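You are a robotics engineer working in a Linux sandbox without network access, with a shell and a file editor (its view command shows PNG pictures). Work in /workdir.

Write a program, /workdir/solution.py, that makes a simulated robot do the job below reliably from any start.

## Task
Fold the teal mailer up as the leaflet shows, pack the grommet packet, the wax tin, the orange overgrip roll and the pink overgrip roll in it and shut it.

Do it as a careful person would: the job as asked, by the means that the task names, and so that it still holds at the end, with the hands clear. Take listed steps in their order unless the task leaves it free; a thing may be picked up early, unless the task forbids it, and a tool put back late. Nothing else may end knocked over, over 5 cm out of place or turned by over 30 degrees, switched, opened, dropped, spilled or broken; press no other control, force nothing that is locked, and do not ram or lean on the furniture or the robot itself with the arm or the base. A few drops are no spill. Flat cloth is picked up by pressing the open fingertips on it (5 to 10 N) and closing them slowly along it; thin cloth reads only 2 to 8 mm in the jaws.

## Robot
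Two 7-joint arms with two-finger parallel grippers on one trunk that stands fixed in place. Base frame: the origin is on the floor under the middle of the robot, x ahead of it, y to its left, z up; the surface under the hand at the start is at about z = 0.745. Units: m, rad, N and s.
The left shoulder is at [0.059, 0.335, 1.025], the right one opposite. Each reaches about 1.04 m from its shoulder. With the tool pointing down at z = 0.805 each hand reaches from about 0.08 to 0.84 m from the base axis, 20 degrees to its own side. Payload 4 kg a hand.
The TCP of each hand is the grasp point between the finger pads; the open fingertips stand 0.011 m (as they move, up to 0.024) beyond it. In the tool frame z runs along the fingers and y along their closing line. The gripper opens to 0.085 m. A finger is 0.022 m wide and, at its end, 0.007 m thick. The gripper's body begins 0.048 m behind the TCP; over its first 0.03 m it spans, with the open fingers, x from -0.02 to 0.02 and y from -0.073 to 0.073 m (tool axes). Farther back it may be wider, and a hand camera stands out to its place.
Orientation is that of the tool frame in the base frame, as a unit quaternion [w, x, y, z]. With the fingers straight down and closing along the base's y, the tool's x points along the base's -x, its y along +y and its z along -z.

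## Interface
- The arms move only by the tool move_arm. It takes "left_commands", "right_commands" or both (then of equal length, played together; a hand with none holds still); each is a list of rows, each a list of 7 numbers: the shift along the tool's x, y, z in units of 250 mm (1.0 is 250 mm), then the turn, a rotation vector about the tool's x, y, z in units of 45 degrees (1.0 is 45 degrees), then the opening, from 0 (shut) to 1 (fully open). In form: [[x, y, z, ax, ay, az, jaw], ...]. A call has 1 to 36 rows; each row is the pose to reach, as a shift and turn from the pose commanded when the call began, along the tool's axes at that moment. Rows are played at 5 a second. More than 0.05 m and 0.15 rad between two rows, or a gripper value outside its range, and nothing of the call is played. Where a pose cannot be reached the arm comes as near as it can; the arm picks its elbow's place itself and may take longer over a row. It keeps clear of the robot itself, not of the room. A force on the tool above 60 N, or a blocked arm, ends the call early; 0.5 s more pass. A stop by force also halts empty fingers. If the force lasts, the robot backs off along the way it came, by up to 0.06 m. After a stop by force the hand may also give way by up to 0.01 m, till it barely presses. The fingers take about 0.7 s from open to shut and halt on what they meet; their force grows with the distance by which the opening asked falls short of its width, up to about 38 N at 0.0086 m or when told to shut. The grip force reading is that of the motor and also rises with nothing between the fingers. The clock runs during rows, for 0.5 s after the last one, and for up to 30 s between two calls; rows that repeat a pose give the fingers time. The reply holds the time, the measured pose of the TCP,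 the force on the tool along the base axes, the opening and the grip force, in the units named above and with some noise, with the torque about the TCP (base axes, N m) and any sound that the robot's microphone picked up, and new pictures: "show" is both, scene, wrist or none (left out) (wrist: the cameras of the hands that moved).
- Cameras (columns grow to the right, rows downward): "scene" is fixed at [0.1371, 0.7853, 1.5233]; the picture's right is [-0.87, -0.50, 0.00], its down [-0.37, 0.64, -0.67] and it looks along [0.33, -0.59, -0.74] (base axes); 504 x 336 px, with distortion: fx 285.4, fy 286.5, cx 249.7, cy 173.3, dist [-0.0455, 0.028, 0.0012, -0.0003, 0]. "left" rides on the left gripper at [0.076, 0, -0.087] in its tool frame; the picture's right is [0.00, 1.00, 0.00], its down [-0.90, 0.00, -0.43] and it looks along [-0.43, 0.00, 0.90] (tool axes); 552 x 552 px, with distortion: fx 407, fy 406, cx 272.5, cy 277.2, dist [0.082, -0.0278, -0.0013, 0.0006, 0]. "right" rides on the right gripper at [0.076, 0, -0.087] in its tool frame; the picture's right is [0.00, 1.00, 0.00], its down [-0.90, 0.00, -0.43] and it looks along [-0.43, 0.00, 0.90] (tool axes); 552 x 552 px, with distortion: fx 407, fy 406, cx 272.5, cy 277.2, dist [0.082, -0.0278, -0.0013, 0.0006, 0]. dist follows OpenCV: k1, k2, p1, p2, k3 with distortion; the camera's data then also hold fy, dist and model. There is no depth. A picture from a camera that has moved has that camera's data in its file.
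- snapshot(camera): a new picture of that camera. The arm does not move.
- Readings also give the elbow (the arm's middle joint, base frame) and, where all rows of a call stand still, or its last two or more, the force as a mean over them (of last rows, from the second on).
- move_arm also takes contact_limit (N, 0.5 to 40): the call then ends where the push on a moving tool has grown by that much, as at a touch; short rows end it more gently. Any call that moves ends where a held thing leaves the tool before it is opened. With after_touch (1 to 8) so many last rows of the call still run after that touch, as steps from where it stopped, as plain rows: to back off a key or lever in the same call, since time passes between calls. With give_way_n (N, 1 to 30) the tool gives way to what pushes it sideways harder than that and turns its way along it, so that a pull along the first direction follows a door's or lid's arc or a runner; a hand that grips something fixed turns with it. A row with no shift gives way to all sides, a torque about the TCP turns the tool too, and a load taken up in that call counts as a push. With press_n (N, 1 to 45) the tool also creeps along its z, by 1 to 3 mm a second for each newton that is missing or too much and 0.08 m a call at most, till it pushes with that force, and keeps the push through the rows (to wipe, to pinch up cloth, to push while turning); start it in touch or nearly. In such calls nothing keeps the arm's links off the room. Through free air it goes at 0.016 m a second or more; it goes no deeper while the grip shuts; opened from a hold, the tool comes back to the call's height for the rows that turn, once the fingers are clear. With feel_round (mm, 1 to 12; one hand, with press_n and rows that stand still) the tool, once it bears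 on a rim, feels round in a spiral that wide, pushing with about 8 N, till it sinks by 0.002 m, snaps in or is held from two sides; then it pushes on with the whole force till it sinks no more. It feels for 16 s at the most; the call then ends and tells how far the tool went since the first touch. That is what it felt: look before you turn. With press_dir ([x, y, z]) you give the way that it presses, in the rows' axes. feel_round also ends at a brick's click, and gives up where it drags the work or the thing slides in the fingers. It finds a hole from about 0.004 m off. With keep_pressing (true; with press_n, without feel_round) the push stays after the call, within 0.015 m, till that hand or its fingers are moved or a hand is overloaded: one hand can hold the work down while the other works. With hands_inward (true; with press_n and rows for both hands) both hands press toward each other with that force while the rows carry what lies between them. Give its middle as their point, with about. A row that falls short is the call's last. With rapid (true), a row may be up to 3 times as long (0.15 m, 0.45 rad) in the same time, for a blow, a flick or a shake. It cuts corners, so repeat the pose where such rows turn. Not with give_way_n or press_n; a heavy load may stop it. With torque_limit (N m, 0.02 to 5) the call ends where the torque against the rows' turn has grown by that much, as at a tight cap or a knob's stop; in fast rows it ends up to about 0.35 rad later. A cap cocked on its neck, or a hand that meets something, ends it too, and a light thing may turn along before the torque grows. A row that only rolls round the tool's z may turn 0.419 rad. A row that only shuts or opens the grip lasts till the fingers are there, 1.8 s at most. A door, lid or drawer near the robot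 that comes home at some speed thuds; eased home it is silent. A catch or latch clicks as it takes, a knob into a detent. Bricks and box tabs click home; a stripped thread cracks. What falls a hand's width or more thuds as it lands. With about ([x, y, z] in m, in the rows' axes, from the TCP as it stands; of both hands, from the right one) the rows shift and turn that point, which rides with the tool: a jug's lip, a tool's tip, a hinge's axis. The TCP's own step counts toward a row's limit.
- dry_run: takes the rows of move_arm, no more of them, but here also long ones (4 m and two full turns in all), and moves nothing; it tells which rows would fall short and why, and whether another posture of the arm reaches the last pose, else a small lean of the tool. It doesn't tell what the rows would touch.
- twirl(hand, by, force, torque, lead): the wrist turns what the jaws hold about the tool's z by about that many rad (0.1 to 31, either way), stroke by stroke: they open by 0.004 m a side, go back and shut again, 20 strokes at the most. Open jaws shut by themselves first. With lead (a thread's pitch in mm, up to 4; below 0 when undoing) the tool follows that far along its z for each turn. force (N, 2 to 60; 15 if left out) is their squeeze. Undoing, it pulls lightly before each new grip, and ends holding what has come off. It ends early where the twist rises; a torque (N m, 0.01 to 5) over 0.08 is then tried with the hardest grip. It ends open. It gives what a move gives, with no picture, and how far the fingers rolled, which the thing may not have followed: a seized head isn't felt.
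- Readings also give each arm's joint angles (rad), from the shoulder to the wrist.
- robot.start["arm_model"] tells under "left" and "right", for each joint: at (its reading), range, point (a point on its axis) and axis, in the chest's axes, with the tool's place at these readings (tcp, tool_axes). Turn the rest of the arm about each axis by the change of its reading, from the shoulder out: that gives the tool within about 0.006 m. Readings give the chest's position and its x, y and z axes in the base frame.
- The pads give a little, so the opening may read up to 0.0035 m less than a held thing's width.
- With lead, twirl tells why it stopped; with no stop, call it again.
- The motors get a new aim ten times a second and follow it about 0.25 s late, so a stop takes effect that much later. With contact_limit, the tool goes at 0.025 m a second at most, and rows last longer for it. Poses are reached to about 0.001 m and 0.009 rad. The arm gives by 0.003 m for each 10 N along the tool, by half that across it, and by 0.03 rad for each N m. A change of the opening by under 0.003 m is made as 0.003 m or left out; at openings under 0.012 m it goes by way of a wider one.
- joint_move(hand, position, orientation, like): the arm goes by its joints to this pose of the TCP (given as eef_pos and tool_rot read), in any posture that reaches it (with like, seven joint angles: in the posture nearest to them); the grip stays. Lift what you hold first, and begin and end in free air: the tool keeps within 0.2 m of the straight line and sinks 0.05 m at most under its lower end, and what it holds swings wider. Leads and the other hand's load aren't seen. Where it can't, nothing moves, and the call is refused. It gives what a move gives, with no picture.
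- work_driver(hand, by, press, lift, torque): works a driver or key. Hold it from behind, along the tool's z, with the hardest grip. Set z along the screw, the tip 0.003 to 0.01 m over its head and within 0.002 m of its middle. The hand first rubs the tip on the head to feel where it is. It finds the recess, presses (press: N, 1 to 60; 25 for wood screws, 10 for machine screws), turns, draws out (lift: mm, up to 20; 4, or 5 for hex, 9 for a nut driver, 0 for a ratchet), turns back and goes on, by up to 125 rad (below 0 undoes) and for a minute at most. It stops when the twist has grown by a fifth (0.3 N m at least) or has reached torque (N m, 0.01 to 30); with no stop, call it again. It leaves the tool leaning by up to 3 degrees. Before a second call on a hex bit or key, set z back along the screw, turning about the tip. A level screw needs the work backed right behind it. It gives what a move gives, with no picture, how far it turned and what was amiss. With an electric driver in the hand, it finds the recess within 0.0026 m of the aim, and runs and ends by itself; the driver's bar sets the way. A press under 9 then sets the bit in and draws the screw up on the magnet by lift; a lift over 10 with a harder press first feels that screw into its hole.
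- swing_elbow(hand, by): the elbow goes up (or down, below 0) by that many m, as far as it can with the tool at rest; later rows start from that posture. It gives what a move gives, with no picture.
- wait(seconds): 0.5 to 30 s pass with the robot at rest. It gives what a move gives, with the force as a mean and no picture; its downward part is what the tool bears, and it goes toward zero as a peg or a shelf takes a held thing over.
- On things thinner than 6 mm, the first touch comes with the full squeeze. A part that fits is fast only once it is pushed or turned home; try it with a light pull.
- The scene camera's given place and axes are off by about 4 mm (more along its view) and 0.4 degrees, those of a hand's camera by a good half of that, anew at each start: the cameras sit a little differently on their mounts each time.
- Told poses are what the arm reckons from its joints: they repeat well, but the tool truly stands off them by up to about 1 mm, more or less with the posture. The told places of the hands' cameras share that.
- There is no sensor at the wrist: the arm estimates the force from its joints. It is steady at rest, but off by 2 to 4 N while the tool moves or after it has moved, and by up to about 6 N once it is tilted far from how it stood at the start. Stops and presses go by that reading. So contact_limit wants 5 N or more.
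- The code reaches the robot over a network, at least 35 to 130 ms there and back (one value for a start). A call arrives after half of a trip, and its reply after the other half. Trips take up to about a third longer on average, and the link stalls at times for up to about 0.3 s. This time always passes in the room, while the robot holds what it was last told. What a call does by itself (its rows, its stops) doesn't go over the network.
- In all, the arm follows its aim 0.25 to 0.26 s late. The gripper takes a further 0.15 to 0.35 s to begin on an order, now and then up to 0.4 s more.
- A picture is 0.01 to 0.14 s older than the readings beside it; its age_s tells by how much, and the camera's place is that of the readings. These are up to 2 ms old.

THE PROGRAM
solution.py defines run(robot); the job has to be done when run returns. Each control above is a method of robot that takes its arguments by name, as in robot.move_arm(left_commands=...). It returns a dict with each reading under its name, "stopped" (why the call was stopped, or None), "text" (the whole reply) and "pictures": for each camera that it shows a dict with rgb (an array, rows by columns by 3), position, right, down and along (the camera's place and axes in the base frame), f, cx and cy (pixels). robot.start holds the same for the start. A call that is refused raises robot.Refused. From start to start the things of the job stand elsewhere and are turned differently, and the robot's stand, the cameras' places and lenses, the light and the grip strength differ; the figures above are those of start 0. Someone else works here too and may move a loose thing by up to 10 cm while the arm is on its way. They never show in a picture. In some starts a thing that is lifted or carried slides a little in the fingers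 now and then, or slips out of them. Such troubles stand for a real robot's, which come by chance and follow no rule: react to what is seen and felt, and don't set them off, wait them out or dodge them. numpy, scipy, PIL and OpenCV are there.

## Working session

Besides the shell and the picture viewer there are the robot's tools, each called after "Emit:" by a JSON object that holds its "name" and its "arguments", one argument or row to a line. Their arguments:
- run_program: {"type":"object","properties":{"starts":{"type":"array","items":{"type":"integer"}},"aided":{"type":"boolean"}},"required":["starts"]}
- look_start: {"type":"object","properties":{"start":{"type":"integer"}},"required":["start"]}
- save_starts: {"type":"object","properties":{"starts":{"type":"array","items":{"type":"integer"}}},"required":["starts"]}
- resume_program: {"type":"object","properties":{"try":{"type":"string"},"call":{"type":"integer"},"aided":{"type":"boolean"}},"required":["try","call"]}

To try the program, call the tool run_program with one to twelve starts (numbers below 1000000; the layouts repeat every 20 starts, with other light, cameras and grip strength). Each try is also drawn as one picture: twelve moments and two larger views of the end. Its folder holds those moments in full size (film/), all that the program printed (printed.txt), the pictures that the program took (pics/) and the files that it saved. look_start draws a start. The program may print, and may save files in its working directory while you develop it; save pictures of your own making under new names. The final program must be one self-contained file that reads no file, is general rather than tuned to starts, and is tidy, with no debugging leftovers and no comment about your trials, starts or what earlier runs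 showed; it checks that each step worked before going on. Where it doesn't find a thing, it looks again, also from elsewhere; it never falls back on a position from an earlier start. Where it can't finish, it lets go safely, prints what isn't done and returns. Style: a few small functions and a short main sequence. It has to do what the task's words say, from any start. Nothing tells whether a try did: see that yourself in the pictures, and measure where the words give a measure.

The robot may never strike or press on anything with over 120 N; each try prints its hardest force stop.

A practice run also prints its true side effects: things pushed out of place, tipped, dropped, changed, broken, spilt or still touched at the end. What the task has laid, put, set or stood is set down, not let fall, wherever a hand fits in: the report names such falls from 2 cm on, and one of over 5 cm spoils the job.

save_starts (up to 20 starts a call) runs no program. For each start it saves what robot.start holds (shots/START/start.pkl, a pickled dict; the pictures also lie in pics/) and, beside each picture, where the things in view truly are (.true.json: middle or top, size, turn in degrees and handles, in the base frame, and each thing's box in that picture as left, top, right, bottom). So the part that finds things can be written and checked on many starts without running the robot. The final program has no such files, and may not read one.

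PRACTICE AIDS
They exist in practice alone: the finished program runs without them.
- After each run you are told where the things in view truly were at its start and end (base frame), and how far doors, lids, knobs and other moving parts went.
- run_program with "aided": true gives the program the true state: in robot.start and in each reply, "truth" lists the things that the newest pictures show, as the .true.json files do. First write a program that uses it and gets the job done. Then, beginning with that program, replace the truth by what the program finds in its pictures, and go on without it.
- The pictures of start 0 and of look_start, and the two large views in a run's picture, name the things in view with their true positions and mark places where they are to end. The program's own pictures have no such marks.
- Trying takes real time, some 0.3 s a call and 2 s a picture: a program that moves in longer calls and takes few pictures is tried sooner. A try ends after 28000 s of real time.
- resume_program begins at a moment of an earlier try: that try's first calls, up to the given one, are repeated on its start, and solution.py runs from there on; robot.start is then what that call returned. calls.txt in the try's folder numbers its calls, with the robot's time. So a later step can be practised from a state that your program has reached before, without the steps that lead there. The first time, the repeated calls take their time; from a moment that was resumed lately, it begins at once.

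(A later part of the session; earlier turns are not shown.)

```bash
cd /workdir && cat fake.py; cat mk.sh; ls runs | tail -20; N=140 W=230 ./lg 045_start10 '.' | head -150
```

```text
import sys,pickle,inspect,numpy as np
import solution as S
from solution import *
import col
from kin import ARM
np.set_printoptions(precision=2,suppress=True,linewidth=200)
STEPN={'survey','unwind','look','lift_wing','fold_back','drag','fold_front','fold_ears','stand_side','roll_side','deepen_ears','fold_lid','shut_lid','pack_thing','pick','put','find'}
class Fake:
    Refused=KeyError
    def __init__(s,i,collide):
        s.start=pickle.load(open(f'shots/{i}/start.pkl','rb')); s.r=dict(s.start,text='',stopped=None); s.collide=collide
        s.q={h:np.array(s.start[h+'_joint angles']) for h in ARM}; s.cmd={h:(np.array(s.start[h+'_eef_pos']),Rotation.from_quat(np.roll(s.start[h+'_tool_rot'],-1)),1.) for h in ARM}
        s.rec={}; s.calls=0; s.rows=0
    def name(s):
        st=inspect.stack(0); n=[f for f in st if f.function in STEPN][0]; side=n.frame.f_locals.get('side','')
        return n.function+(str(side) if n.function not in('fold_lid',) else '')+(str(n.frame.f_locals.get('place','')) if n.function=='drag' else ''),any(f.function=='travel' for f in st),n.lineno
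    def note(s,k,key,v,line):
        d=s.rec.setdefault(k,{})
        if key not in d or v<d[key][0]: d[key]=(v,line)
    def move_arm(s,left_commands=None,right_commands=None,**k):
        C={h:c for h,c in(('left',left_commands),('right',right_commands)) if c}; nm,free,line=s.name(); base=dict(s.cmd); s.calls+=1
        for i in range(len(next(iter(C.values())))):
            s.rows+=1
            for h,c in C.items():
                p0,R0,_=base[h]; r=np.array(c[i]); p=p0+R0.apply(r[:3]*.25); R=R0*Rotation.from_rotvec(r[3:6]*np.pi/4)
                assert np.linalg.norm(p-s.cmd[h][0])<0.05 and (s.cmd[h][1].inv()*R).magnitude()<0.15,(nm,line)
                s.cmd[h]=(p,R,r[6]); a=ARM[h]; s.q[h],e,an=a.ik(s.q[h],p,R.as_matrix())
                s.note(nm,h[0]+'err',-1000*(e+.3*an),line); m=np.minimum(s.q[h]-a.lim[:,0],a.lim[:,1]-s.q[h])
                for j in(3,5,6): s.note(nm,h[0]+'j%d'%(j+1),m[j],line)
                P=a.fk(s.q[h])[2]; s.note(nm,'maxy',-P[:,1].max(),line)
            if s.collide and (i%2==0 or i==len(c)-1):
                H={}
                for h,hand in(('left',LEFT),('right',RIGHT)):
                    p,R,j=s.cmd[h]; q=s.rig.to_mailer(Pose(1000*p-TABLE*Z,R,85*j).backed(-finger_reach(85*j))); H[h]=col.hand(q.tip,q.turn,round(j*10)/10)
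                if np.linalg.norm(s.cmd['left'][0]-s.cmd['right'][0])<.35: s.note(nm,'hands',col.between(H['left'],H['right'])[0],line)
                if free:
                    st=s.rig.state|(s.rig.expected if s.touched==nm else {}); kw=dict(B=st['back'],F=st['front'],L=st['lid'],K=st['tuck'])
                    for n in('left','right'): kw|={n[0]+a:st[n+' '+b] for a,b in dict(be='back ear',fe='front ear',W='wing',O='outer',T='top',I='inner').items()}
                    for h in C:
                        for g,a,b in col.gaps(H[h],col.panels(**kw),lim=8)[:1]: s.note(nm,'gap %s %s-%s'%(h[0],a,b),g,line)
        if not free: s.touched=nm if nm!=s.checked or True else None
        return s.reply()
    touched=None; checked=None
    def reply(s):
        for h in ARM:
            p,R,j=s.cmd[h]; s.r[h+'_eef_pos']=p; s.r[h+'_tool_rot']=np.roll(R.as_quat(),1); s.r[h+'_grip_width']=max(j*.085,.002); s.r[h+'_joint angles']=s.q[h]
        s.r['heard']='click click'
        return dict(s.r)
    def joint_move(s,hand,position,orientation,like):
        R=Rotation.from_quat(np.roll(orientation,-1)); s.cmd[hand]=(np.array(position),R,s.cmd[hand][2]); s.q[hand],w=ARM[hand].follow(np.array(like),np.array(position),R.as_matrix())
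        s.note(s.name()[0],hand[0]+'err',-1000*w,0); s.touched=None; return s.reply()
def main(i,collide):
    f=Fake(i,collide); x,y,yaw=col.LAY[i]
    init=Rig.__init__
    def new(self,robot): init0(self,robot); robot.rig=self
    Rig.__init__=new
    S.search=lambda st,*a:st|dict(x=1000*x,y=1000*y,yaw=yaw)
    S.run(f); return f
init0=Rig.__init__
S.fit=lambda st,*a:st; S.agreement=lambda *a:1; S.check_place=lambda rig:None; Rig.picture=lambda *a:None
Rig.push_up=lambda s,h:1.5*max(0,(s.holds[h].tip[2] if h in s.holds else -99)-s.aimed(h).tip[2])
def measured(s,h):
    p=s.aimed(h); fr=inspect.currentframe().f_back
    if fr.f_code.co_name=='lift_flap':
        L=fr.f_locals; return Pose(np.array(L['edge'])+11*L['outward'],p.turn)
    return p.opened(max(p.gap,2))
Rig.measured=measured
if __name__=='__main__':
    collide=sys.argv[1]=='c'; only=sys.argv[2]
    if only=='early':
        S.fold_front=lambda rig:(_ for _ in ()).throw(KeyError("early")); S.back_off=lambda rig:0
    for i in map(int,sys.argv[3:]):
        f=main(i,collide); print('layout',i,col.LAY[i],f.calls,'calls',f.rows,'rows')
        for k,d in f.rec.items():
            o=['%s %.2f@%d'%(n,v,l) for n,(v,l) in d.items() if (n.endswith('err') and v<-1) or (n[1]=='j' and v<.2) or (n=='hands' and v<45) or n.startswith('gap') or (n=='maxy' and v<-.72)]
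            if o: print('  ',k,', '.join(o))
cat src/*.py $1 > solution.py; python3 -m py_compile solution.py
036_start11
037_start11
038_start11
039_start11
040_start11
041_start11
042_start11
043_start0
043_start14
043_start17
043_start18
043_start2
043_start5
043_start7
043_start8
044_start10
044_start6
044_start7
045_start10
045_start6
--- 045_start10
#181 roll_side:778 L[-97 -35 52] d[-0.2 -0.1 -0] g0 F[-1 1 2] Rhold F[-1 -1 1]
#182 roll_side:779 L[-97 -36 86] d[-0.1 -0.9 -0] g0 F[-1 1 0] Rhold F[-1 -1 1]
#183 roll_side:777 L[-97 30 74] d[0.4 -0.1 0.1] g0 F[-1 2 3] Rhold F[-1 -1 1]
#184 roll_side:778 L[-97 30 51] d[0.3 -0.1 -0.6] g0 F[-1 1 2] Rhold F[-1 -1 1]
#185 roll_side:779 L[-97 30 86] d[-0.3 -0.4 0.4] g0 F[0 1 0] Rhold F[-1 -1 1]
#186 roll_side:782 L[-157 -20 150] d[-0.3 -0.4 0.2] g0 F[0 2 0] Rhold F[0 0 0]
#187 release:525 R[118 0 60] d[-0.1 0 0.3] g20 F[0 -1 -1]
#188 release:526 R[123 0 150] d[0.2 -0.3 0] g20 F[0 0 0]
#189 look:485 L[-112 -53 304] d[0.1 0.1 0] g0 F[-1 0 2] R[122 -56 299] d[0 0.1 0.1] g0 F[0 0 0]
#194 look:485 L[-112 -53 304] d[0.2 -0.1 -0] g0 F[-1 -1 1] R[120 -56 299] d[-1.2 -0.4 0.1] g0 F[0 -2 1]
==look #198 t=367 cpu=2.3 TRUE x=498 y=169 yaw=-73 B=56 F=62 lbe=64 lfe=66 lW=5 lO=27 lI=23 rbe=65 rfe=65 | ERR x+0.2 y+1.2 yaw+0.2 lfe-22.8 lT+4.6 lI-6.3 rfe+4.3
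 joints [-1.391, 0.744, -2.056, 1.969, 0.609, 1.089, 1.524] [0.0962, 0.609, 1.3381] [-0.211, 0.691, -1.3, 1.428, 0.45, 1.063, 2.405] [0.3161, -0.3951, 1.353]
#199 drag:632 L[-175 120 102] d[0.3 0.1 0.1] g36 F[2 -2 6]
#203 pinch:540 L[-116 125 98] d[-0.4 -0.3 -0.4] g36 F[1 -2 6]
#204 pinch:541 L[-115 125 98] d[0.2 -0.5 -0.3] g3 F[2 -2 5]
#205 drag:638 L[-115 125 98] d[-0.2 -0 0.3] g3 F[2 -2 4] R[122 -56 300] d[0.2 -0.1 0.5] g0 F[1 -1 0]
#206 drag:639 L[-180 120 102] d[-0.2 0.1 -0.2] g36 F[3 -1 4]
#207 look:485 L[-113 -54 304] d[-0.4 -0.2 -0.2] g0 F[-1 0 1] R[122 -56 300] d[0.4 -0.1 0.5] g0 F[1 -1 -1]
==look #211 t=387 cpu=0.4 TRUE x=451 y=313 yaw=-79 B=57 F=62 lbe=64 lfe=66 lW=5 lO=27 lI=23 rbe=65 rfe=65 | ERR x-0.6 y+1.2 yaw-0.1 lfe-22.7 lT+4.7 lI-6.2 rfe+4.3
 joints [-1.634, 1.016, -2.098, 1.831, 0.628, 1.426, 1.967] [0.0232, 0.6831, 1.251] [0.272, 0.646, -1.072, 1.332, 0.538, 0.988, 1.981] [0.302, -0.2711, 1.364]
#212 fold_ears:673 L[-184 118 28] d[0.3 0.1 -0.3] g0 F[1 0 3] R[33 -5 43] d[-0 -0 -0.4] g0 F[0 -1 -1]
#216 hold:510 R[33 -6 10] d[-0.3 -0.7 0] g0 F[0 1 1]
#217 hold:514 R[33 -5 8] d[-1.1 -0 8.5] g0 F[2 -3 12]
#218 hold:514 R[33 -5 8] d[-3 0.4 21.7] g0 F[7 -9 29]
#219 hold:514 R[33 -5 7] d[-4.3 0.4 32.6] g0 F[11 -14 42]
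#220 fold_ears:678 L[-145 67 43] d[-14 17.6 -0.2] g0 F[1 0 3] stopped in row 13 (right hand): the force on the tool passed its limit at 60 N (the readings are from after the stop); the commanded pose is now the measured one
#221 back_off:554 L[-146 67 43] d[-0.2 0.3 0.1] g14 F[0 1 3]
#222 back_off:554 L[-195 67 92] d[0.7 -0.1 0.1] g14 F[1 1 0]
#223 back_off:554 L[-209 67 167] d[0.3 -0.2 0.3] g14 F[1 0 1]
#224 back_off:554 R[31 -2 8] d[-0.2 -0.4 0.1] g14 F[1 1 3]
#225 back_off:554 R[64 -4 68] d[-0.9 -1.3 -1.5] g14 F[-1 0 -2]
#226 back_off:554 R[74 -4 146] d[-1.1 -1.1 -1.2] g14 F[0 -1 -1]
#227 look:485 L[-113 -54 304] d[-0.1 -0.3 -0.3] g0 F[-2 1 2] R[121 -56 298] d[-0.8 -0.6 -1.7] g0 F[1 -2 0]
==look #231 t=417 cpu=0.4 TRUE x=445 y=313 yaw=-73 B=57 F=62 lbe=64 lfe=66 lW=5 lO=36 lT=1 lI=24 rbe=65 rfe=65 | ERR x+0.9 y+2.2 yaw-0.1 lfe+3.4 lO-6.6 lT+4.0 lI-7.0 rfe+4.5
 joints [-1.641, 1.016, -2.105, 1.841, 0.627, 1.417, 1.948] [0.0199, 0.683, 1.2509] [0.269, 0.651, -1.07, 1.323, 0.529, 0.995, 2.007] [0.3041, -0.2721, 1.3629]
#232 lift_flap:567 L[-251 0 35] d[0 -0.2 -0] g0 F[0 1 1] R[33 -5 43] d[-0.4 0.1 -0.2] g0 F[0 -1 0]
#236 back_off:554 L[-251 0 34] d[0 -0.2 -0.6] g14 F[-1 1 1]
#237 back_off:554 L[-251 -1 105] d[-0.4 -0.2 -0] g14 F[-1 2 -1]
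#238 back_off:554 L[-251 0 185] d[-0.4 -0.1 -0.3] g14 F[0 1 -1]
#239 back_off:554 R[33 -5 43] d[-0.2 0 -0.2] g14 F[-1 -1 0]
#240 back_off:554 R[66 -5 105] d[-0 -0.1 0.4] g14 F[0 0 0]
#241 back_off:554 R[74 -5 183] d[-0.7 0.3 0.4] g14 F[0 -2 -1]
#242 look:485 L[-112 -54 305] d[0.1 -0.8 0.3] g0 F[-1 1 2] R[122 -56 299] d[-0 -0.3 -0] g0 F[0 0 0]
==look #246 t=437 cpu=0.5 TRUE x=445 y=313 yaw=-73 B=56 F=62 lbe=64 lfe=66 lW=5 lO=36 lT=1 lI=24 rbe=65 rfe=65 | ERR x+1.1 y+2.1 yaw-0.2 lfe+3.4 lO-5.7 lT+4.2 lI-6.8 rfe+4.4
 joints [-1.684, 1.005, -2.175, 1.915, 0.599, 1.405, 1.894] [0.005, 0.678, 1.255] [0.209, 0.59, -1.105, 1.435, 0.504, 0.946, 1.983] [0.2859, -0.291, 1.3779]
#247 lift_flap:567 L[-251 -1 35] d[-0.2 -0.5 -0.2] g0 F[-1 1 0] R[32 -5 43] d[-0.8 -0.4 -0.5] g0 F[-1 -1 0]
#251 back_off:554 L[-251 -1 35] d[0 0 0.1] g14 F[-1 2 0]
#252 back_off:554 L[-252 -1 105] d[-0.5 -0.1 0.4] g14 F[-1 2 0]
#253 back_off:554 L[-251 -1 185] d[0 0.1 -0] g14 F[0 1 0]
#254 back_off:554 R[33 -5 43] d[-0.1 0 -0.2] g14 F[0 0 0]
#255 back_off:554 R[66 -5 105] d[0.3 0.3 0.6] g14 F[-1 -1 -1]
#256 back_off:554 R[74 -5 183] d[-0.2 -0.1 0.6] g14 F[0 -1 -1]
#257 look:485 L[-113 -54 304] d[-0.2 -0.3 0.1] g0 F[-1 0 2] R[122 -56 300] d[0.1 0.2 0.8] g0 F[-1 0 -1]
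==look #261 t=457 cpu=0.6 TRUE x=445 y=313 yaw=-73 B=56 F=62 lbe=64 lfe=66 lW=5 lO=36 lT=1 lI=24 rbe=65 rfe=65 | ERR x+0.8 y+2.3 yaw-0.3 lfe+3.4 lO-4.8 lT+4.5 lI-6.6 rfe+4.4
 joints [-1.738, 1.019, -2.215, 1.946, 0.576, 1.414, 1.899] [-0.015, 0.6779, 1.25] [0.229, 0.546, -1.082, 1.478, 0.475, 0.918, 1.96] [0.2701, -0.29, 1.3869]
#262 raise_side:753 L[-224 0 65] d[-0.1 0.3 -0.2] g20 F[1 0 4] R[118 3 100] d[-0.4 0.1 0.6] g80 F[0 0 0]
#266 raise_side:755 L[-183 0 43] d[-0 -0.2 -0.1] g20 F[0 -1 4] R[118 3 79] d[0.3 0.2 -0] g80 F[0 0 0]
#267 raise_side:756 L[-110 0 64] d[0.2 0.4 -0.1] g46 F[-1 0 4] R[118 0 46] d[-0 -0.1 0.2] g20 F[0 0 1]
#268 raise_side:757 R[118 0 32] d[0.1 0.1 -0.5] g20 F[0 -1 2]
#269 roll_side:767 L[-97 0 23] d[-1.6 -0.1 1.3] g46 F[0 0 8] Rhold F[0 -1 2]
#270 roll_side:768 L[-86 0 59] d[0 -0.3 -0.1] g62 F[-1 0 3] Rhold F[0 -1 2]
#271 roll_side:771 L[-90 -1 34] d[-0.3 -0.7 0.3] g29 F[-1 1 2] Rhold F[1 -1 1]
#272 roll_side:774 L[-100 0 36] d[0.3 0.2 0.2] g0 F[1 1 0] Rhold F[1 0 1]
#273 roll_side:775 L[-98 0 88] d[-0.9 -0.1 0.4] g40 F[0 2 0] Rhold F[0 0 1]
#274 roll_side:777 L[-97 0 74] d[0.2 -0.3 0.5] g0 F[0 2 2] Rhold F[0 0 1]
#275 roll_side:778 L[-97 0 52] d[0.4 -0 0.1] g0 F[0 2 2] Rhold F[0 0 1]
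#276 roll_side:779 L[-98 0 87] d[-0.8 -0.3 0.8] g0 F[-1 2 -1] Rhold F[0 0 1]
#277 roll_side:777 L[-97 -35 74] d[0.4 -0.1 0.1] g0 F[-1 2 3] Rhold F[0 0 1]
#278 roll_side:778 L[-97 -35 52] d[0 0.2 0.3] g0 F[0 2 2] Rhold F[0 0 1]
#279 roll_side:779 L[-97 -35 86] d[0.1 -0.4 -0] g0 F[0 2 0] Rhold F[0 0 1]
#280 roll_side:777 L[-97 29 74] d[0.3 -0.8 0.2] g0 F[-2 0 2] Rhold F[0 0 1]
#281 roll_side:778 L[-97 30 52] d[0.1 0.1 0.4] g0 F[-1 3 2] Rhold F[0 0 1]
#282 roll_side:779 L[-97 30 86] d[0.4 0.1 0.2] g0 F[-1 1 0] Rhold F[0 0 1]
#283 roll_side:782 L[-156 -20 150] d[0.6 -0.5 -0.1] g0 F[0 3 -1] Rhold F[0 0 1]
#284 release:525 R[118 0 61] d[0.1 0.4 0.9] g20 F[1 -1 -1]
#285 release:526 R[122 0 150] d[-0 -0.2 -0.2] g20 F[1 -1 0]
#286 look:485 L[-113 -53 305] d[-0.1 -0.1 0.4] g0 F[-1 1 1] R[122 -56 298] d[0.1 0.1 -1.2] g0 F[0 -1 0]
#291 look:485 L[-112 -53 303] d[0 0 -0.8] g0 F[-2 0 3] R[121 -56 299] d[-0.7 -0.4 -0.7] g0 F[-1 -2 1]
==look #295 t=515 cpu=2.6 TRUE x=504 y=174 yaw=-71 B=56 F=63 lbe=64 lfe=66 lW=5 lO=28 lI=23 rbe=65 rfe=64 | ERR x-0.4 y+1.6 yaw-0.1 lfe-23.6 lT+4.8 lI-6.3 rfe+5.0
 joints [-1.356, 0.796, -2.089, 1.976, 0.686, 1.126, 1.422] [0.1088, 0.623, 1.3229] [-0.169, 0.686, -1.227, 1.379, 0.393, 1.077, 2.489] [0.3171, -0.3842, 1.354]
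#296 drag:632 L[-175 119 102] d[-0.2 -0.4 0] g37 F[1 0 6]
#300 pinch:540 L[-115 125 98] d[0.3 0.5 -0.3] g37 F[0 -1 5]
#301 pinch:541 L[-115 125 98] d[0.1 -0.2 -0.6] g3 F[1 -1 5]
#302 drag:638 L[-115 125 99] d[0.1 0.4 0.4] g3 F[1 -1 4] R[121 -56 299] d[-0.2 -0.7 0.1] g0 F[0 -1 0]
#303 drag:639 L[-180 119 102] d[0.2 0.4 0.1] g36 F[3 -1 3]
#304 look:485 L[-113 -53 304] d[-0.2 0.1 0.1] g0 F[-1 1 1] R[122 -56 299] d[0.2 -0.5 -0.1] g0 F[0 -1 0]
==look #308 t=536 cpu=0.5 TRUE x=450 y=311 yaw=-80 B=57 F=63 lbe=64 lfe=66 lW=5 lO=28 lI=23 rbe=65 rfe=64 | ERR x+0.3 y+2.1 yaw+0.5 lfe-23.6 lT+5.0 lI-6.1 rfe+5.0
 joints [-1.583, 1.073, -2.152, 1.826, 0.682, 1.485, 1.895] [0.0398, 0.6968, 1.2301] [0.295, 0.625, -1.012, 1.328, 0.478, 0.976, 2.023] [0.2939, -0.268, 1.369]
#309 fold_ears:673 L[-184 117 28] d[-0.1 -0.1 -0.6] g0 F[0 2 2] R[33 -4 43] d[0 1 0.1] g0 F[0 0 -1]
#313 hold:510 R[33 -5 10] d[-0 -0.2 -0.2] g0 F[2 0 1]
#314 hold:514 R[33 -5 8] d[-1.3 0.1 8.4] g0 F[4 -3 11]
#315 hold:514 R[33 -5 7] d[-2.9 0.3 21.6] g0 F[10 -9 29]
#316 hold:514 R[33 -5 7] d[-4.2 0.3 32] g0 F[13 -13 42]
#317 fold_ears:678 L[-131 49 44] d[0.7 -0.1 0.5] g0 F[0 1 2] Rhold F[8 -12 41]
#318 fold_ears:679 L[-166 61 99] d[0.1 0.1 0.2] g0 F[0 1 2] Rhold F[8 -12 40]
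#319 fold_ears:677 L[-184 -116 33] d[0.4 0 -0.1] g0 F[1 2 4] Rhold F[6 -11 38]
#320 fold_ears:678 L[-131 -45 41] d[0.6 -0 -0.3] g0 F[2 2 2] Rhold F[6 -11 38]
#321 fold_ears:679 L[-166 -57 98] d[-0.2 -0.5 0.3] g0 F[0 1 1] Rhold F[6 -11 38]
#322 fold_ears:680 L[-112 -54 304] d[0.5 -0.5 0.2] g0 F[-1 2 1] Rhold F[6 -11 38]
#323 release:525 R[33 -5 18] d[0.1 -0.1 0.3] g0 F[0 -1 -1]
#324 release:526 R[57 -5 103] d[0.1 0 0.3] g0 F[0 -1 -1]
#325 look:485 L[-112 -53 304] d[0.3 0.1 0.2] g0 F[0 2 0] R[122 -56 299] d[-0 -0.6 0] g0 F[1 0 0]
==look #329 t=578 cpu=2.2 TRUE x=431 y=304 yaw=-54 B=57 F=52 lbe=80 lfe=80 lW=3 lO=60 lI=24 rbe=65 rfe=64 | ERR x+0.2 y+1.1 yaw+0.3 B-15.2 lbe-39.5 lfe-39.6 lW+2.6 lO-31.0 lT+4.6 lI-7.4 rfe+5.3
 joints [-1.564, 1.096, -2.183, 1.838, 0.709, 1.501, 1.84] [0.0468, 0.7019, 1.2217] [0.288, 0.621, -1.012, 1.333, 0.478, 0.974, 2.026] [0.2931, -0.2689, 1.37]
#330 drag:632 L[-175 146 83] d[-0.3 0.7 -0] g36 F[-1 -1 7]
#334 pinch:540 L[-115 150 78] d[0.1 0.2 -0.3] g36 F[-2 -1 5]
#335 pinch:541 L[-115 149 78] d[-0 0.1 -0.2] g3 F[-1 0 6]
#336 drag:638 L[-115 150 79] d[0.2 0.6 0.7] g3 F[1 -2 3] R[122 -56 299] d[0.9 -0 0] g0 F[0 0 0]
#337 drag:639 L[-179 145 84] d[0.7 0.2 0] g36 F[2 0 4]
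#338 look:485 L[-113 -53 304] d[-0.1 0.1 -0.1] g0 F[-1 2 2] R[122 -56 299] d[0.4 0 -0.2] g0 F[1 -1 -1]
==look #342 t=601 cpu=1.4 TRUE x=451 y=314 yaw=-80 B=42 F=52 lbe=80 lfe=80 lW=5 lO=59 lI=24 rbe=64 rfe=64 | ERR x-1.0 y+0.8 yaw+0.2 lbe-39.5 lfe-39.4 lO-30.4 lT+4.6 lI-7.4 rfe+5.3
 joints [-1.578, 1.077, -2.159, 1.829, 0.691, 1.489, 1.881] [0.0418, 0.6978, 1.229] [0.295, 0.623, -1.011, 1.332, 0.48, 0.974, 2.023] [0.2932, -0.2681, 1.37]
#343 fold_ears:673 L[-184 119 17] d[0.1 0.2 -0.5] g0 F[1 0 2] R[33 -5 43] d[-0.1 0.3 -0.5] g0 F[0 -1 1]
#347 hold:510 R[33 -5 10] d[0.2 0.2 -0.1] g0 F[-1 -2 1]
#348 hold:514 R[33 -5 8] d[-0.8 0.4 8.6] g0 F[2 -4 12]
#349 hold:514 R[33 -5 8] d[-2.3 0.5 21.8] g0 F[6 -8 28]
#350 hold:514 R[33 -5 8] d[-3.6 0.5 33.2] g0 F[11 -14 43]
#351 fold_ears:678 L[-132 60 47] d[-0.2 -0.3 0.5] g0 F[1 0 3] Rhold F[9 -11 41]
#352 fold_ears:679 L[-166 70 99] d[-0.1 0.1 0.3] g0 F[2 1 1] Rhold F[9 -10 41]
#353 fold_ears:677 L[-184 -118 25] d[0.1 -0.2 -0.3] g0 F[0 1 5] Rhold F[9 -10 42]
#354 fold_ears:678 L[-131 -52 45] d[0.3 -0.3 0] g0 F[1 2 3] Rhold F[9 -10 42]
#355 fold_ears:679 L[-166 -63 98] d[-0.5 -0.1 -0.4] g0 F[0 1 1] Rhold F[8 -10 41]
#356 fold_ears:680 L[-112 -53 304] d[0.6 -0.2 -0.2] g0 F[-2 1 0] Rhold F[8 -9 40]
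#357 release:525 R[33 -5 19] d[-0.1 -0.1 0.5] g0 F[-1 -2 0]
#358 release:526 R[57 -5 102] d[0.8 -0.2 -0.5] g0 F[-2 -2 -1]
#359 look:485 L[-113 -53 304] d[-0 0.3 -0.6] g0 F[-1 0 1] R[122 -56 298] d[0.6 -0.3 -0.9] g0 F[0 -2 0]
==look #363 t=644 cpu=1.5 TRUE x=453 y=315 yaw=-81 B=43 F=52 lbe=82 lfe=85 lW=5 lO=65 lI=24 rbe=64 rfe=64 | ERR x-0.2 y+0.8 yaw+0.4 lfe-3.4 lO-36.4 lT+4.9 lI-6.9 rfe+5.3
 joints [-1.56, 1.101, -2.185, 1.833, 0.714, 1.51, 1.843] [0.049, 0.703, 1.2201] [0.291, 0.623, -1.011, 1.333, 0.48, 0.97, 2.026] [0.2931, -0.2689, 1.3701]
#364 lift_flap:567 L[-162 210 35] d[0 -0.4 -0.1] g0 F[-1 2 2] R[30 197 54] d[4.9 -3.1 10] g0 F[0 -1 0] q[0.7, 1.496, -0.531, 0.019, 0.162, 1.196, 0.737] right hand out of reach, approached as far as the arm can: row 17 (row 17: jo
#365 back_off:554 L[-162 210 35] d[0 -0 -0.3] g14 F[0 2 1]
#366 back_off:554 L[-162 210 105] d[0.5 0.1 0.3] g14 F[-1 2 0]
#367 back_off:554 L[-162 210 185] d[0.7 0.3 0.3] g14 F[-1 2 0]
#368 back_off:554 R[30 197 54] d[0.2 -0 0.1] g14 F[-1 -1 0] q[0.691, 1.484, -0.525, 0.052, 0.159, 1.176, 0.735]
#369 back_off:554 R[65 184 113] d[0.3 0.3 0.5] g14 F[0 -1 1]
#370 back_off:554 R[75 181 191] d[-0 0.1 0.8] g14 F[0 0 -1]
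#371 look:485 L[-113 -53 305] d[-0.8 0.2 0.2] g0 F[0 2 3] R[120 -56 300] d[-1.2 -0.2 0.6] g0 F[0 -1 -1]
#376 look:485 L[-113 -54 305] d[-0.2 -0.5 0.7] g0 F[1 1 1] R[122 -56 299] d[0 0 -0.6] g0 F[0 0 0]
#381 look:485 L[-112 -53 305] d[0.7 0.6 0.4] g0 F[1 1 1] R[122 -56 299] d[0 -0.1 -0.5] g0 F[2 0 1]
==look #385 t=676 cpu=3.0 TRUE x=470 y=318 yaw=-81 tilt=42 B=43 F=53 lbe=82 lfe=85 lW=5 lO=65 lI=24 rbe=64 rfe=64 | ERR x+57.4 y+11.8 yaw-7.0 lfe-3.5 lW+94.7 lO-36.4 lT+4.9 lI-6.9 rfe+5.3
 joints [-1.325, 1.101, -1.976, 1.517, 0.761, 1.581, 2.135] [0.1371, 0.6949, 1.221] [0.428, 0.675, -0.827, 1.148, 0.466, 1.018, 1.969] [0.299, -0.2288, 1.3559]
```

```bash
cd /workdir && N=1000 W=200 ./lg 045_start10 '.' | sed -n '1,135p' | grep -E -v 'back_off|release' | sed -n '20,125p'
```

```text
#32 lift_flap:585 L[-167 211 6] d[-0.6 0.6 -0.3] g0 F[0 1 2] Rhold F[7 -13 42]
#33 lift_wing:594 L[-113 210 41] d[-0.3 0.1 0.6] g0 F[-4 2 1] Rhold F[7 -13 42]
#34 lift_wing:595 L[-162 210 108] d[-0.1 0.2 0.8] g0 F[1 1 0] Rhold F[7 -13 42]
#37 look:485 L[-112 -53 304] d[0.7 0.6 -0] g0 F[0 1 2] R[121 -56 299] d[-0.4 0.3 -0.1] g0 F[1 -1 -1]
==look #41 t=74 cpu=0.4 TRUE x=416 y=162 yaw=-86 | ERR x+0.4 y+1.8 yaw-0.5 lW+35.7
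 joints [-1.815, 0.527, -2.035, 2.009, 0.105, 1.061, 2.318] [-0.0039, 0.527, 1.3907] [-0.3, 0.316, -1.297, 1.785, 0.225, 0.801, 2.133] [0.1759, -0.377, 1.4269]
#42 fold_back:614 L[-152 180 55] d[-0 0.8 -0.1] g38 F[3 0 2] R[-20 -10 44] d[0.5 -0.2 0.1] g0 F[0 -2 0]
#46 hold:510 R[-20 -10 11] d[-0 -0.1 -0.3] g0 F[-1 -1 1]
#47 hold:514 R[-20 -10 8] d[-1.4 0.7 8.3] g0 F[3 -4 13]
#48 hold:514 R[-20 -10 8] d[-3 1.4 21.6] g0 F[8 -7 32]
#49 hold:514 R[-20 -10 8] d[-3.8 1.8 27.8] g0 F[11 -10 43]
#50 pinch:540 L[-110 180 19] d[-0.2 0.2 1.9] g38 F[-1 0 7] Rhold F[10 -10 43]
#51 pinch:541 L[-108 179 18] d[1.4 -0.6 0.5] g3 F[3 0 4] Rhold F[11 -10 43]
#52 fold_back:618 L[-115 51 112] d[-0.4 1 -1.3] g3 F[6 3 0] Rhold F[9 -8 42]
#55 fold_back:620 R[202 -116 239] d[0.9 0.1 -0.3] g0 F[0 -1 0]
#56 fold_back:621 L[-112 95 113] d[-0.3 1.5 0.7] g3 F[0 -3 8]
#57 fold_back:622 L[-164 63 123] d[0.2 0 0.4] g34 F[1 -2 5]
#58 look:485 L[-112 -53 304] d[0.4 0.3 -0.3] g0 F[0 -2 2] R[121 -56 299] d[-0.5 -0.3 -0.5] g0 F[1 -1 0]
==look #62 t=116 cpu=0.4 TRUE x=421 y=149 yaw=-77 L=1 lbe=-1 lW=5 rfe=1 | ERR x-0.2 y+1.8 yaw-0.1 B+61.3
 joints [-1.595, 0.733, -2.103, 2.005, 0.386, 1.126, 1.957] [0.038, 0.6071, 1.3408] [-0.353, 0.431, -1.473, 1.791, 0.443, 0.836, 1.934] [0.216, -0.3989, 1.4101]
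#63 drag:632 L[-175 113 105] d[0.2 0.5 -0.1] g36 F[1 -1 5]
#67 pinch:540 L[-115 118 102] d[0.5 -0.3 0.3] g36 F[1 -2 4]
#68 pinch:541 L[-115 118 102] d[-0.2 0.1 0.2] g3 F[2 -2 4]
#69 drag:638 L[-115 118 102] d[0.4 -0.2 0.2] g3 F[3 -2 5] R[122 -56 299] d[0.1 0 -0.5] g0 F[0 -1 0]
#70 drag:639 L[-180 112 106] d[-0.2 -0.1 0.8] g36 F[3 -1 5]
#71 look:485 L[-113 -54 304] d[-0.3 -0.4 -0.5] g0 F[0 1 3] R[122 -56 299] d[0.3 -0 -0.4] g0 F[-1 -1 0]
==look #75 t=136 cpu=0.3 TRUE x=449 y=312 yaw=-80 B=61 lbe=-1 lW=5 rbe=-1 rfe=1 | ERR x+0.5 y+2.5 yaw+0.1
 joints [-1.749, 0.838, -1.944, 1.824, 0.442, 1.306, 2.211] [-0.009, 0.631, 1.311] [0.248, 0.686, -1.157, 1.33, 0.625, 1.021, 1.922] [0.3161, -0.2741, 1.3541]
#76 lift_flap:567 L[15 20 44] d[0.1 -0.1 0] g0 F[1 1 2] R[30 -145 35] d[0.2 0.4 0.4] g0 F[0 -1 0]
#80 hold:510 L[15 20 11] d[-0.3 -0.4 0.2] g0 F[1 0 3]
#81 hold:514 L[15 20 9] d[1.1 -0.4 8.4] g0 F[2 -3 23]
#82 hold:514 L[15 20 9] d[2.4 -0.4 17.9] g0 F[2 -5 45]
#83 lift_flap:570 Lhold F[1 -5 45] R[29 -145 5] d[-0.6 -0.1 0.4] g0 F[1 -1 0]
#84 lift_flap:571 Lhold F[1 -5 44] R[30 -146 0] d[-0.1 -0.6 3] g0 F[2 -2 5]
#85 lift_flap:573 Lhold F[1 -5 45] R[31 -145 0] d[0.7 -0.6 0.2] g0 F[0 -1 1]
#86 lift_flap:576 Lhold F[1 -5 44] R[30 -141 0] d[0.3 -9.7 0.3] g0 F[4 -12 2]
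#87 lift_flap:584 Lhold F[1 -4 44] R[30 -121 46] d[-0.1 -8.3 1.5] g0 F[4 -11 4]
#88 lift_flap:585 Lhold F[1 -4 44] R[30 -148 9] d[0.5 -0.8 0.6] g0 F[0 0 1]
#89 fold_front:650 Lhold F[1 -4 44] R[30 -87 54] d[0.4 -3.7 -1.3] g0 F[0 -5 -2]
#90 fold_front:651 Lhold F[1 -4 44] R[30 -118 32] d[-0.3 0.3 -0.4] g0 F[1 0 1]
#91 fold_front:652 Lhold F[1 -4 44] R[90 -118 123] d[0.1 0.3 0.3] g0 F[0 0 -1]
#94 look:485 L[-112 -54 304] d[0.3 -0.3 0.1] g0 F[-1 1 1] R[121 -55 299] d[-0.2 0.9 -0.1] g0 F[0 -1 1]
==look #98 t=176 cpu=0.4 TRUE x=451 y=313 yaw=-80 B=61 F=68 lbe=-1 lfe=-1 lW=5 rbe=-1 rfe=-1 | ERR x-0.3 y+1.6 yaw+0.2
 joints [-1.749, 0.848, -1.958, 1.833, 0.456, 1.306, 2.189] [-0.0089, 0.634, 1.307] [0.253, 0.675, -1.136, 1.33, 0.602, 1.011, 1.943] [0.3131, -0.274, 1.3569]
#99 fold_ears:673 L[-33 -5 44] d[-0.1 -0.4 0.5] g0 F[0 1 2] R[185 117 31] d[0.7 0.3 0.4] g0 F[-2 -1 1]
#103 hold:510 L[-33 -5 11] d[0.1 -0.3 0.4] g0 F[0 0 2]
#104 hold:514 L[-33 -5 8] d[0.9 -0.1 8.3] g0 F[1 -2 24]
#105 hold:514 L[-33 -5 7] d[1.8 -0.1 17.1] g0 F[2 -5 46]
#106 fold_ears:678 Lhold F[2 -5 47] R[131 46 43] d[-0.6 -0.6 0.5] g0 F[-1 -2 1]
#107 fold_ears:679 Lhold F[2 -4 46] R[165 58 98] d[-0.2 -0.3 0.2] g0 F[-1 0 0]
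#108 fold_ears:677 Lhold F[1 -5 46] R[184 -114 36] d[0.2 0.1 -0.2] g0 F[0 -2 0]
#109 fold_ears:678 Lhold F[2 -5 47] R[131 -42 39] d[-0.5 -0.2 -0.6] g0 F[0 -1 0]
#110 fold_ears:679 Lhold F[1 -5 47] R[165 -54 97] d[-0.2 -0.3 -0] g0 F[0 -1 -2]
#111 fold_ears:680 Lhold F[2 -5 47] R[122 -56 299] d[0 -0.6 0.1] g0 F[0 0 1]
#114 look:485 L[-113 -54 304] d[-0.2 -0.5 0] g0 F[-1 0 1] R[121 -56 299] d[-0.6 0.2 -0.3] g0 F[0 -1 0]
==look #118 t=218 cpu=0.5 TRUE x=451 y=313 yaw=-80 B=60 F=65 lbe=-1 lfe=-1 lW=5 rbe=66 rfe=65 | ERR x-0.1 y+2.0 yaw+0.1 B-3.3 rfe+3.8
 joints [-1.74, 0.853, -1.957, 1.827, 0.459, 1.311, 2.182] [-0.007, 0.6359, 1.3059] [0.255, 0.67, -1.124, 1.333, 0.59, 1.0, 1.948] [0.311, -0.274, 1.3581]
#119 fold_ears:673 L[-184 118 28] d[0.2 0.1 0.4] g0 F[1 0 4] R[33 -4 44] d[-0 0.7 0.7] g0 F[-1 -1 0]
#123 hold:510 R[33 -5 9] d[0.4 -0.2 -0.8] g0 F[0 -1 1]
#124 hold:514 R[33 -5 8] d[-1.1 0.4 8.5] g0 F[3 -3 11]
#125 hold:514 R[32 -4 8] d[-3.1 1 21.8] g0 F[8 -8 29]
#126 hold:514 R[32 -4 7] d[-4.4 1.1 32.5] g0 F[10 -11 42]
#127 fold_ears:678 L[-131 49 45] d[0.1 -0.5 1.1] g0 F[1 0 2] Rhold F[10 -10 42]
#128 fold_ears:679 L[-166 61 98] d[-0.5 0.2 -0.1] g0 F[2 0 2] Rhold F[10 -10 41]
#129 fold_ears:677 L[-184 -116 34] d[0 -0.4 -0.1] g0 F[1 0 4] Rhold F[10 -10 41]
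#130 fold_ears:678 L[-131 -43 40] d[0.5 0.3 -0.6] g0 F[2 1 3] Rhold F[9 -10 41]
#131 fold_ears:679 L[-166 -55 97] d[-0.2 0.2 -0.2] g0 F[1 -1 1] Rhold F[9 -10 41]
#132 fold_ears:680 L[-113 -53 304] d[-0 0.4 -0.1] g0 F[-1 -1 1] Rhold F[9 -10 41]
#135 look:485 L[-113 -53 304] d[-0.1 0.6 -0.1] g0 F[-1 0 1] R[122 -56 299] d[0.1 0 0] g0 F[0 -2 0]
==look #139 t=260 cpu=0.5 TRUE x=452 y=314 yaw=-80 B=57 F=64 lbe=65 lfe=66 lW=5 rbe=66 rfe=65 | ERR x-0.0 y+1.9 yaw+0.2 lfe+2.8 rfe+3.8
 joints [-1.707, 0.901, -1.997, 1.826, 0.513, 1.34, 2.115] [0.0009, 0.6511, 1.2899] [0.269, 0.66, -1.096, 1.325, 0.567, 1.004, 1.963] [0.3069, -0.271, 1.3611]
#140 lift_flap:567 L[-251 0 35] d[0.3 0.2 -0.3] g0 F[-2 0 1] R[33 -5 44] d[-0.5 -0.1 0.4] g0 F[0 0 0]
#144 hold:510 R[33 -5 11] d[0 0.4 0.6] g0 F[1 -1 0]
#145 hold:514 R[33 -4 8] d[-1.1 0.6 8.7] g0 F[2 -3 11]
#146 hold:514 R[33 -4 8] d[-2.8 0.7 22] g0 F[8 -9 29]
#147 hold:514 R[33 -4 8] d[-4 0.9 31.7] g0 F[11 -13 41]
#148 lift_flap:570 L[-251 -1 5] d[0.4 -0.7 -0] g0 F[-1 1 1] Rhold F[11 -13 40]
#149 lift_flap:571 L[-251 0 0] d[-0 -0.5 3.1] g0 F[0 -1 7] Rhold F[11 -13 40]
#150 lift_flap:573 L[-250 0 0] d[-0.3 -0.5 0.7] g0 F[-1 0 1] Rhold F[11 -13 41]
#151 lift_flap:576 L[-245 0 0] d[-5.1 -0.5 0.5] g0 F[-9 1 0] Rhold F[11 -13 41]
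#152 lift_flap:576 L[-245 0 0] d[-6.5 -0.4 0.5] g0 F[-11 2 -1] Rhold F[11 -13 41]
#153 lift_flap:584 L[-223 0 49] d[-5.2 -0.2 2.1] g0 F[-9 0 5] Rhold F[11 -12 40]
#154 lift_flap:585 L[-254 0 10] d[-0.3 -0.5 0.1] g0 F[0 1 2] Rhold F[10 -12 40]
#155 stand_side:714 L[-114 0 113] d[-0.6 -0.3 0.9] g0 F[-2 2 1] Rhold F[10 -11 40]
#156 stand_side:714 L[-86 0 108] d[-0.4 0.1 0.7] g0 F[-2 1 3] Rhold F[9 -11 40]
#157 stand_side:715 L[-241 0 90] d[-0.7 -0.3 0.3] g0 F[2 0 1] Rhold F[10 -11 40]
#160 look:485 L[-113 -53 304] d[-0.7 0.5 -0.6] g0 F[-1 1 2] R[122 -55 299] d[0.8 0.6 0.2] g0 F[0 -1 -1]
==look #164 t=307 cpu=0.5 TRUE x=453 y=315 yaw=-80 B=56 F=64 lbe=65 lfe=66 lW=5 lO=34 lT=1 lI=25 rbe=66 rfe=65 | ERR x-0.2 y+1.6 yaw+0.4 lfe+2.8 lT+3.4 lI-5.9 rfe+3.8
 joints [-1.702, 0.913, -2.005, 1.826, 0.525, 1.347, 2.101] [0.0019, 0.655, 1.2871] [0.269, 0.663, -1.094, 1.323, 0.569, 1.002, 1.965] [0.3079, -0.2708, 1.3601]
#165 raise_side:753 L[-224 0 65] d[-0.3 0 -0.1] g18 F[2 0 4] q[-1.531, 1.854, -1.812, 1.299, 0.81, 1.735, 3.063] R[118 6 99] d[0.1 0.9 -0.1] g81 F[0 0 0]
#169 raise_side:755 L[-184 0 43] d[-0.4 -0.1 -0.1] g18 F[1 -1 4] q[-1.536, 1.901, -1.773, 1.415, 0.843, 1.63, 3.018] R[118 5 79] d[0.1 0.4 -0.1] g81 F[0 0 0]
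#170 raise_side:756 L[-110 0 65] d[-0.4 -0.2 0] g47 F[0 0 4] R[118 0 46] d[0.3 0.3 0.1] g20 F[0 -1 0]
#171 raise_side:757 R[119 0 32] d[0.4 0.2 -0.5] g20 F[0 0 1]
#172 roll_side:767 L[-97 0 23] d[-2.3 0 1.9] g48 F[1 -1 7] Rhold F[1 -1 1]
#173 roll_side:768 L[-86 0 59] d[-0.6 0.2 0.1] g62 F[-1 0 2] Rhold F[0 0 1]
#174 roll_side:771 L[-89 0 33] d[0.1 0.4 -0] g28 F[-1 1 1] Rhold F[0 -1 1]
#175 roll_side:774 L[-100 0 36] d[0 -0 -0.1] g0 F[1 0 0] Rhold F[-1 -1 1]
#176 roll_side:775 L[-97 1 88] d[0.1 0.7 0.2] g40 F[-1 0 0] Rhold F[-1 -1 1]
#177 roll_side:777 L[-97 0 74] d[0.2 0.2 0.2] g0 F[0 1 2] Rhold F[-1 -1 1]
#178 roll_side:778 L[-97 0 52] d[-0.2 0 -0.1] g0 F[-1 1 2] Rhold F[-1 -1 1]
#179 roll_side:779 L[-97 0 86] d[0.4 -0.3 -0] g0 F[0 1 0] Rhold F[-1 -1 1]
#180 roll_side:777 L[-97 -36 74] d[-0.1 -1 -0] g0 F[-1 1 3] Rhold F[-1 -1 1]
#181 roll_side:778 L[-97 -35 52] d[-0.2 -0.1 -0] g0 F[-1 1 2] Rhold F[-1 -1 1]
#182 roll_side:779 L[-97 -36 86] d[-0.1 -0.9 -0] g0 F[-1 1 0] Rhold F[-1 -1 1]
```

```bash
cd /workdir && cat runs/033_start11/log.txt | cut -c1-220 | head -60; ls runs/033_start11 runs/045_start10; ls runs/045_start10/pics | head -100
```

```text
   TRUE ([0.461, 0.204, 0.746], -92.0, 0) B=58.7 F=64.7 lI=30.6 lO=43.3 lT=4.7 lW=4.6 lbe=71.7 lfe=69.6 rfe=68.4
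#1  R[48.2 -5.9 49.8] d[  3.3  -0.9 -28.4] a1.2 F[-1. -2. -0.] 
#2 reset right [ 0.1  0.1 -0.1] dt 0.9
#3 reset left [-0.   0.1  0. ] dt 1.6
#4  L[-188.    -0.3   72.1] d[ 1.  -0.3  0.5] a0.1 F[-2. -1. -2.] R[118.    4.1  79. ] d[-0.2  0.6  0.4] a0.2 F[-1. -0.  2.] 
#5  L[-137.4   -0.3   80.6] d[-0.2 -0.3  0.4] a0.3 F[-2. -2. -3.] R[118.7   2.4  66.3] d[ 0.6 -0.1  2.3] a0.3 F[ 1. -1.  3.] 
   TRUE ([0.462, 0.2, 0.747], -92.0, 0) B=68.6 F=69.7 lI=36.4 lO=62.6 lT=6.5 lW=4.5 lbe=77.5 lfe=78.0 rfe=67.4
#6  L[-101.8   -0.1   69.5] d[ 0.3 -0.1  0.4] a0.2 F[-2. -3. -3.] R[118.5   2.4  60.8] d[0.3 1.2 3.9] a0.4 F[ 1. -1.  5.] 
   TRUE ([0.462, 0.2, 0.746], -92.0, 0) B=76.8 lI=43.4 lO=81.6 lT=9.3 lW=4.5 lbe=87.2 lfe=87.1 rbe=70.2 rfe=67.2
#7  L[-88.8  -0.4  59.3] d[ 0.3 -0.4  0.2] a0.2 F[-1. -3. -1.] R[118.2   0.9  49.8] d[0.1 0.9 3.7] a0.1 F[-0. -1.  6.] 
   TRUE ([0.462, 0.2, 0.746], -92.0, 0) B=89.2 lI=50.5 lO=88.5 lT=11.5 lW=4.5 lbe=89.5 lfe=89.5 rbe=70.4 rfe=67.1
#8  R[115.5   2.6  45.1] d[-2.7  2.6 11. ] a0.8 F[ 0. -2. 17.] 
   TRUE ([0.462, 0.2, 0.747], -92.0, 0) F=92.0 lI=49.4 lO=88.4 lT=11.5 lW=-4.1 lbe=89.6 lfe=89.6 rW=-1.1 rbe=73.3 rfe=69.8
#9  L[-85.4   0.4  51.1] d[-0.3  0.4  2. ] a0.2 F[-2. -2.  2.] hold[-1. -1. 16.] 
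   TRUE ([0.462, 0.2, 0.746], -92.0, 0) B=91.8 lI=80.4 lO=89.3 lT=15.2 lW=-4.1 lbe=89.6 lfe=89.6 rW=-1.1 rbe=73.8 rfe=70.3
   w 52.8 1.6
#10  L[-87.4   0.5  41.1] d[0.2 0.5 0.9] a0.3 F[ 0. -1.  2.] hold[ 2. -2. 13.] 
   TRUE ([0.462, 0.2, 0.746], -92.0, 0) B=91.6 lI=114.5 lO=89.0 lT=14.7 lW=-4.1 lbe=89.6 lfe=89.6 rW=-1.3 rbe=72.3 rfe=68.9
   w 37.1 0.9
#11  L[-90.8   0.   36.9] d[1.6 0.  1.9] a0.5 F[3. 0. 1.] hold[ 2. -2. 13.] 
   TRUE ([0.462, 0.2, 0.746], -92.0, 0) B=91.5 lI=135.6 lO=89.7 lT=12.8 lW=-4.1 lbe=89.6 lfe=89.6 rW=-1.3 rbe=72.4 rfe=69.0
   w 25.6 2.0
#12  L[-93.5   0.3  35.2] d[3.7 0.3 3.8] a0.4 F[ 5. -1.  9.] hold[ 0. -1. 12.] 
   TRUE ([0.462, 0.201, 0.746], -92.0, 0) B=91.5 lI=132.4 lO=90.5 lT=31.4 lW=-4.1 lbe=90.1 lfe=90.1 rW=-1.3 rbe=72.3 rfe=68.8
   w 16.0 10.2
#13  L[-101.5    0.5   34.5] d[-1.6  0.5  4.9] a2.0 F[-5. -2. 12.] hold[ 1. -1. 13.] 
   TRUE ([0.462, 0.201, 0.746], -92.0, 0) B=91.4 F=91.4 lI=123.2 lO=90.5 lT=56.2 lbe=90.0 lfe=90.0 rW=-1.3 rbe=72.2 rfe=68.8
   w 17.9 35.3
#14  L[-97.1   0.3  33.3] d[2.9 0.3 4.3] a0.2 F[6. 0. 7.] hold[ 1. -1. 13.] 
   TRUE ([0.462, 0.201, 0.746], -92.0, 0) B=91.4 F=91.4 lI=121.2 lO=90.4 lT=58.2 lW=-4.1 lfe=89.9 rW=-1.3 rbe=72.2 rfe=68.7
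   w 9.3 28.7
#15  L[-97.1   0.4  33.2] d[ 2.9  0.4 14.2] a0.4 F[ 4. -4. 29.] hold[ 0. -1. 12.] 
   TRUE ([0.462, 0.201, 0.746], -92.0, 0) B=91.4 F=91.4 lI=120.4 lO=90.4 lT=59.1 lW=-4.1 lfe=89.9 rW=-1.3 rbe=72.1 rfe=68.7
   w 9.3 29.7
#16  L[-99.8  -0.4  29.4] d[ 0.2 -0.4  0.4] a0.3 F[ 1. -0. -0.] hold[ 1. -1. 13.] 
   TRUE ([0.462, 0.201, 0.746], -92.0, 0) B=91.4 F=91.4 lI=119.5 lO=90.2 lT=54.1 lW=-4.1 lfe=89.8 rW=-1.3 rbe=72.1 rfe=68.6
#17  L[-98.4  -0.9  98.8] d[ 1.6 -0.9 -0.2] a0.4 F[ 7. -0. -4.] hold[-2.  0.  8.] 
   TRUE ([0.462, 0.219, 0.776], -92.0, 17) B=86.4 F=85.4 lI=119.7 lO=89.3 lT=40.1 lW=-4.1 lfe=89.5 rO=16.8 rT=0.6 rW=-1.3 rbe=70.2 rfe=67.0
#18 release R[118.5   0.1  99.2] d[ 0.4  0.1 -0.9] a0.3 F[-1. -0.  0.] 
#19 snap scene
   TRUE ([0.463, 0.218, 0.772], -92.0, 11) B=84.0 F=84.0 lI=99.3 lO=85.1 lT=33.6 lW=-4.1 lfe=88.8 rO=7.8 rT=1.6 rW=-1.3 rbe=63.8 rfe=58.8
runs/033_start11:
calls.txt
film
film.png
log.txt
pics
printed.txt
solution.py

runs/045_start10:
calls.txt
film
film.png
log.txt
pics
printed.txt
solution.py
states.txt
000_left.json
000_left.png
000_right.json
000_right.png
000_scene.json
000_scene.png
007_left.json
007_left.png
008_right.json
008_right.png
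013_left.json
013_left.png
014_right.json
014_right.png
019_left.json
019_left.png
020_right.json
020_right.png
023_scene.json
023_scene.png
024_left.json
024_left.png
025_right.json
025_right.png
050_left.json
050_left.png
051_right.json
051_right.png
054_scene.json
054_scene.png
055_left.json
055_left.png
056_right.json
056_right.png
077_left.json
077_left.png
078_right.json
078_right.png
081_scene.json
081_scene.png
082_left.json
082_left.png
083_right.json
083_right.png
093_left.json
093_left.png
094_right.json
094_right.png
096_scene.json
096_scene.png
097_left.json
097_left.png
098_right.json
098_right.png
120_left.json
120_left.png
121_right.json
121_right.png
123_scene.json
123_scene.png
124_left.json
124_left.png
125_right.json
125_right.png
143_left.json
143_left.png
144_right.json
144_right.png
146_scene.json
146_scene.png
147_left.json
147_left.png
148_right.json
148_right.png
166_left.json
166_left.png
167_right.json
167_right.png
170_scene.json
170_scene.png
171_left.json
171_left.png
172_right.json
172_right.png
194_left.json
194_left.png
195_right.json
195_right.png
197_scene.json
197_scene.png
198_left.json
198_left.png
199_right.json
199_right.png
225_left.json
225_left.png
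226_right.json
226_right.png
230_left.json
230_left.png
```

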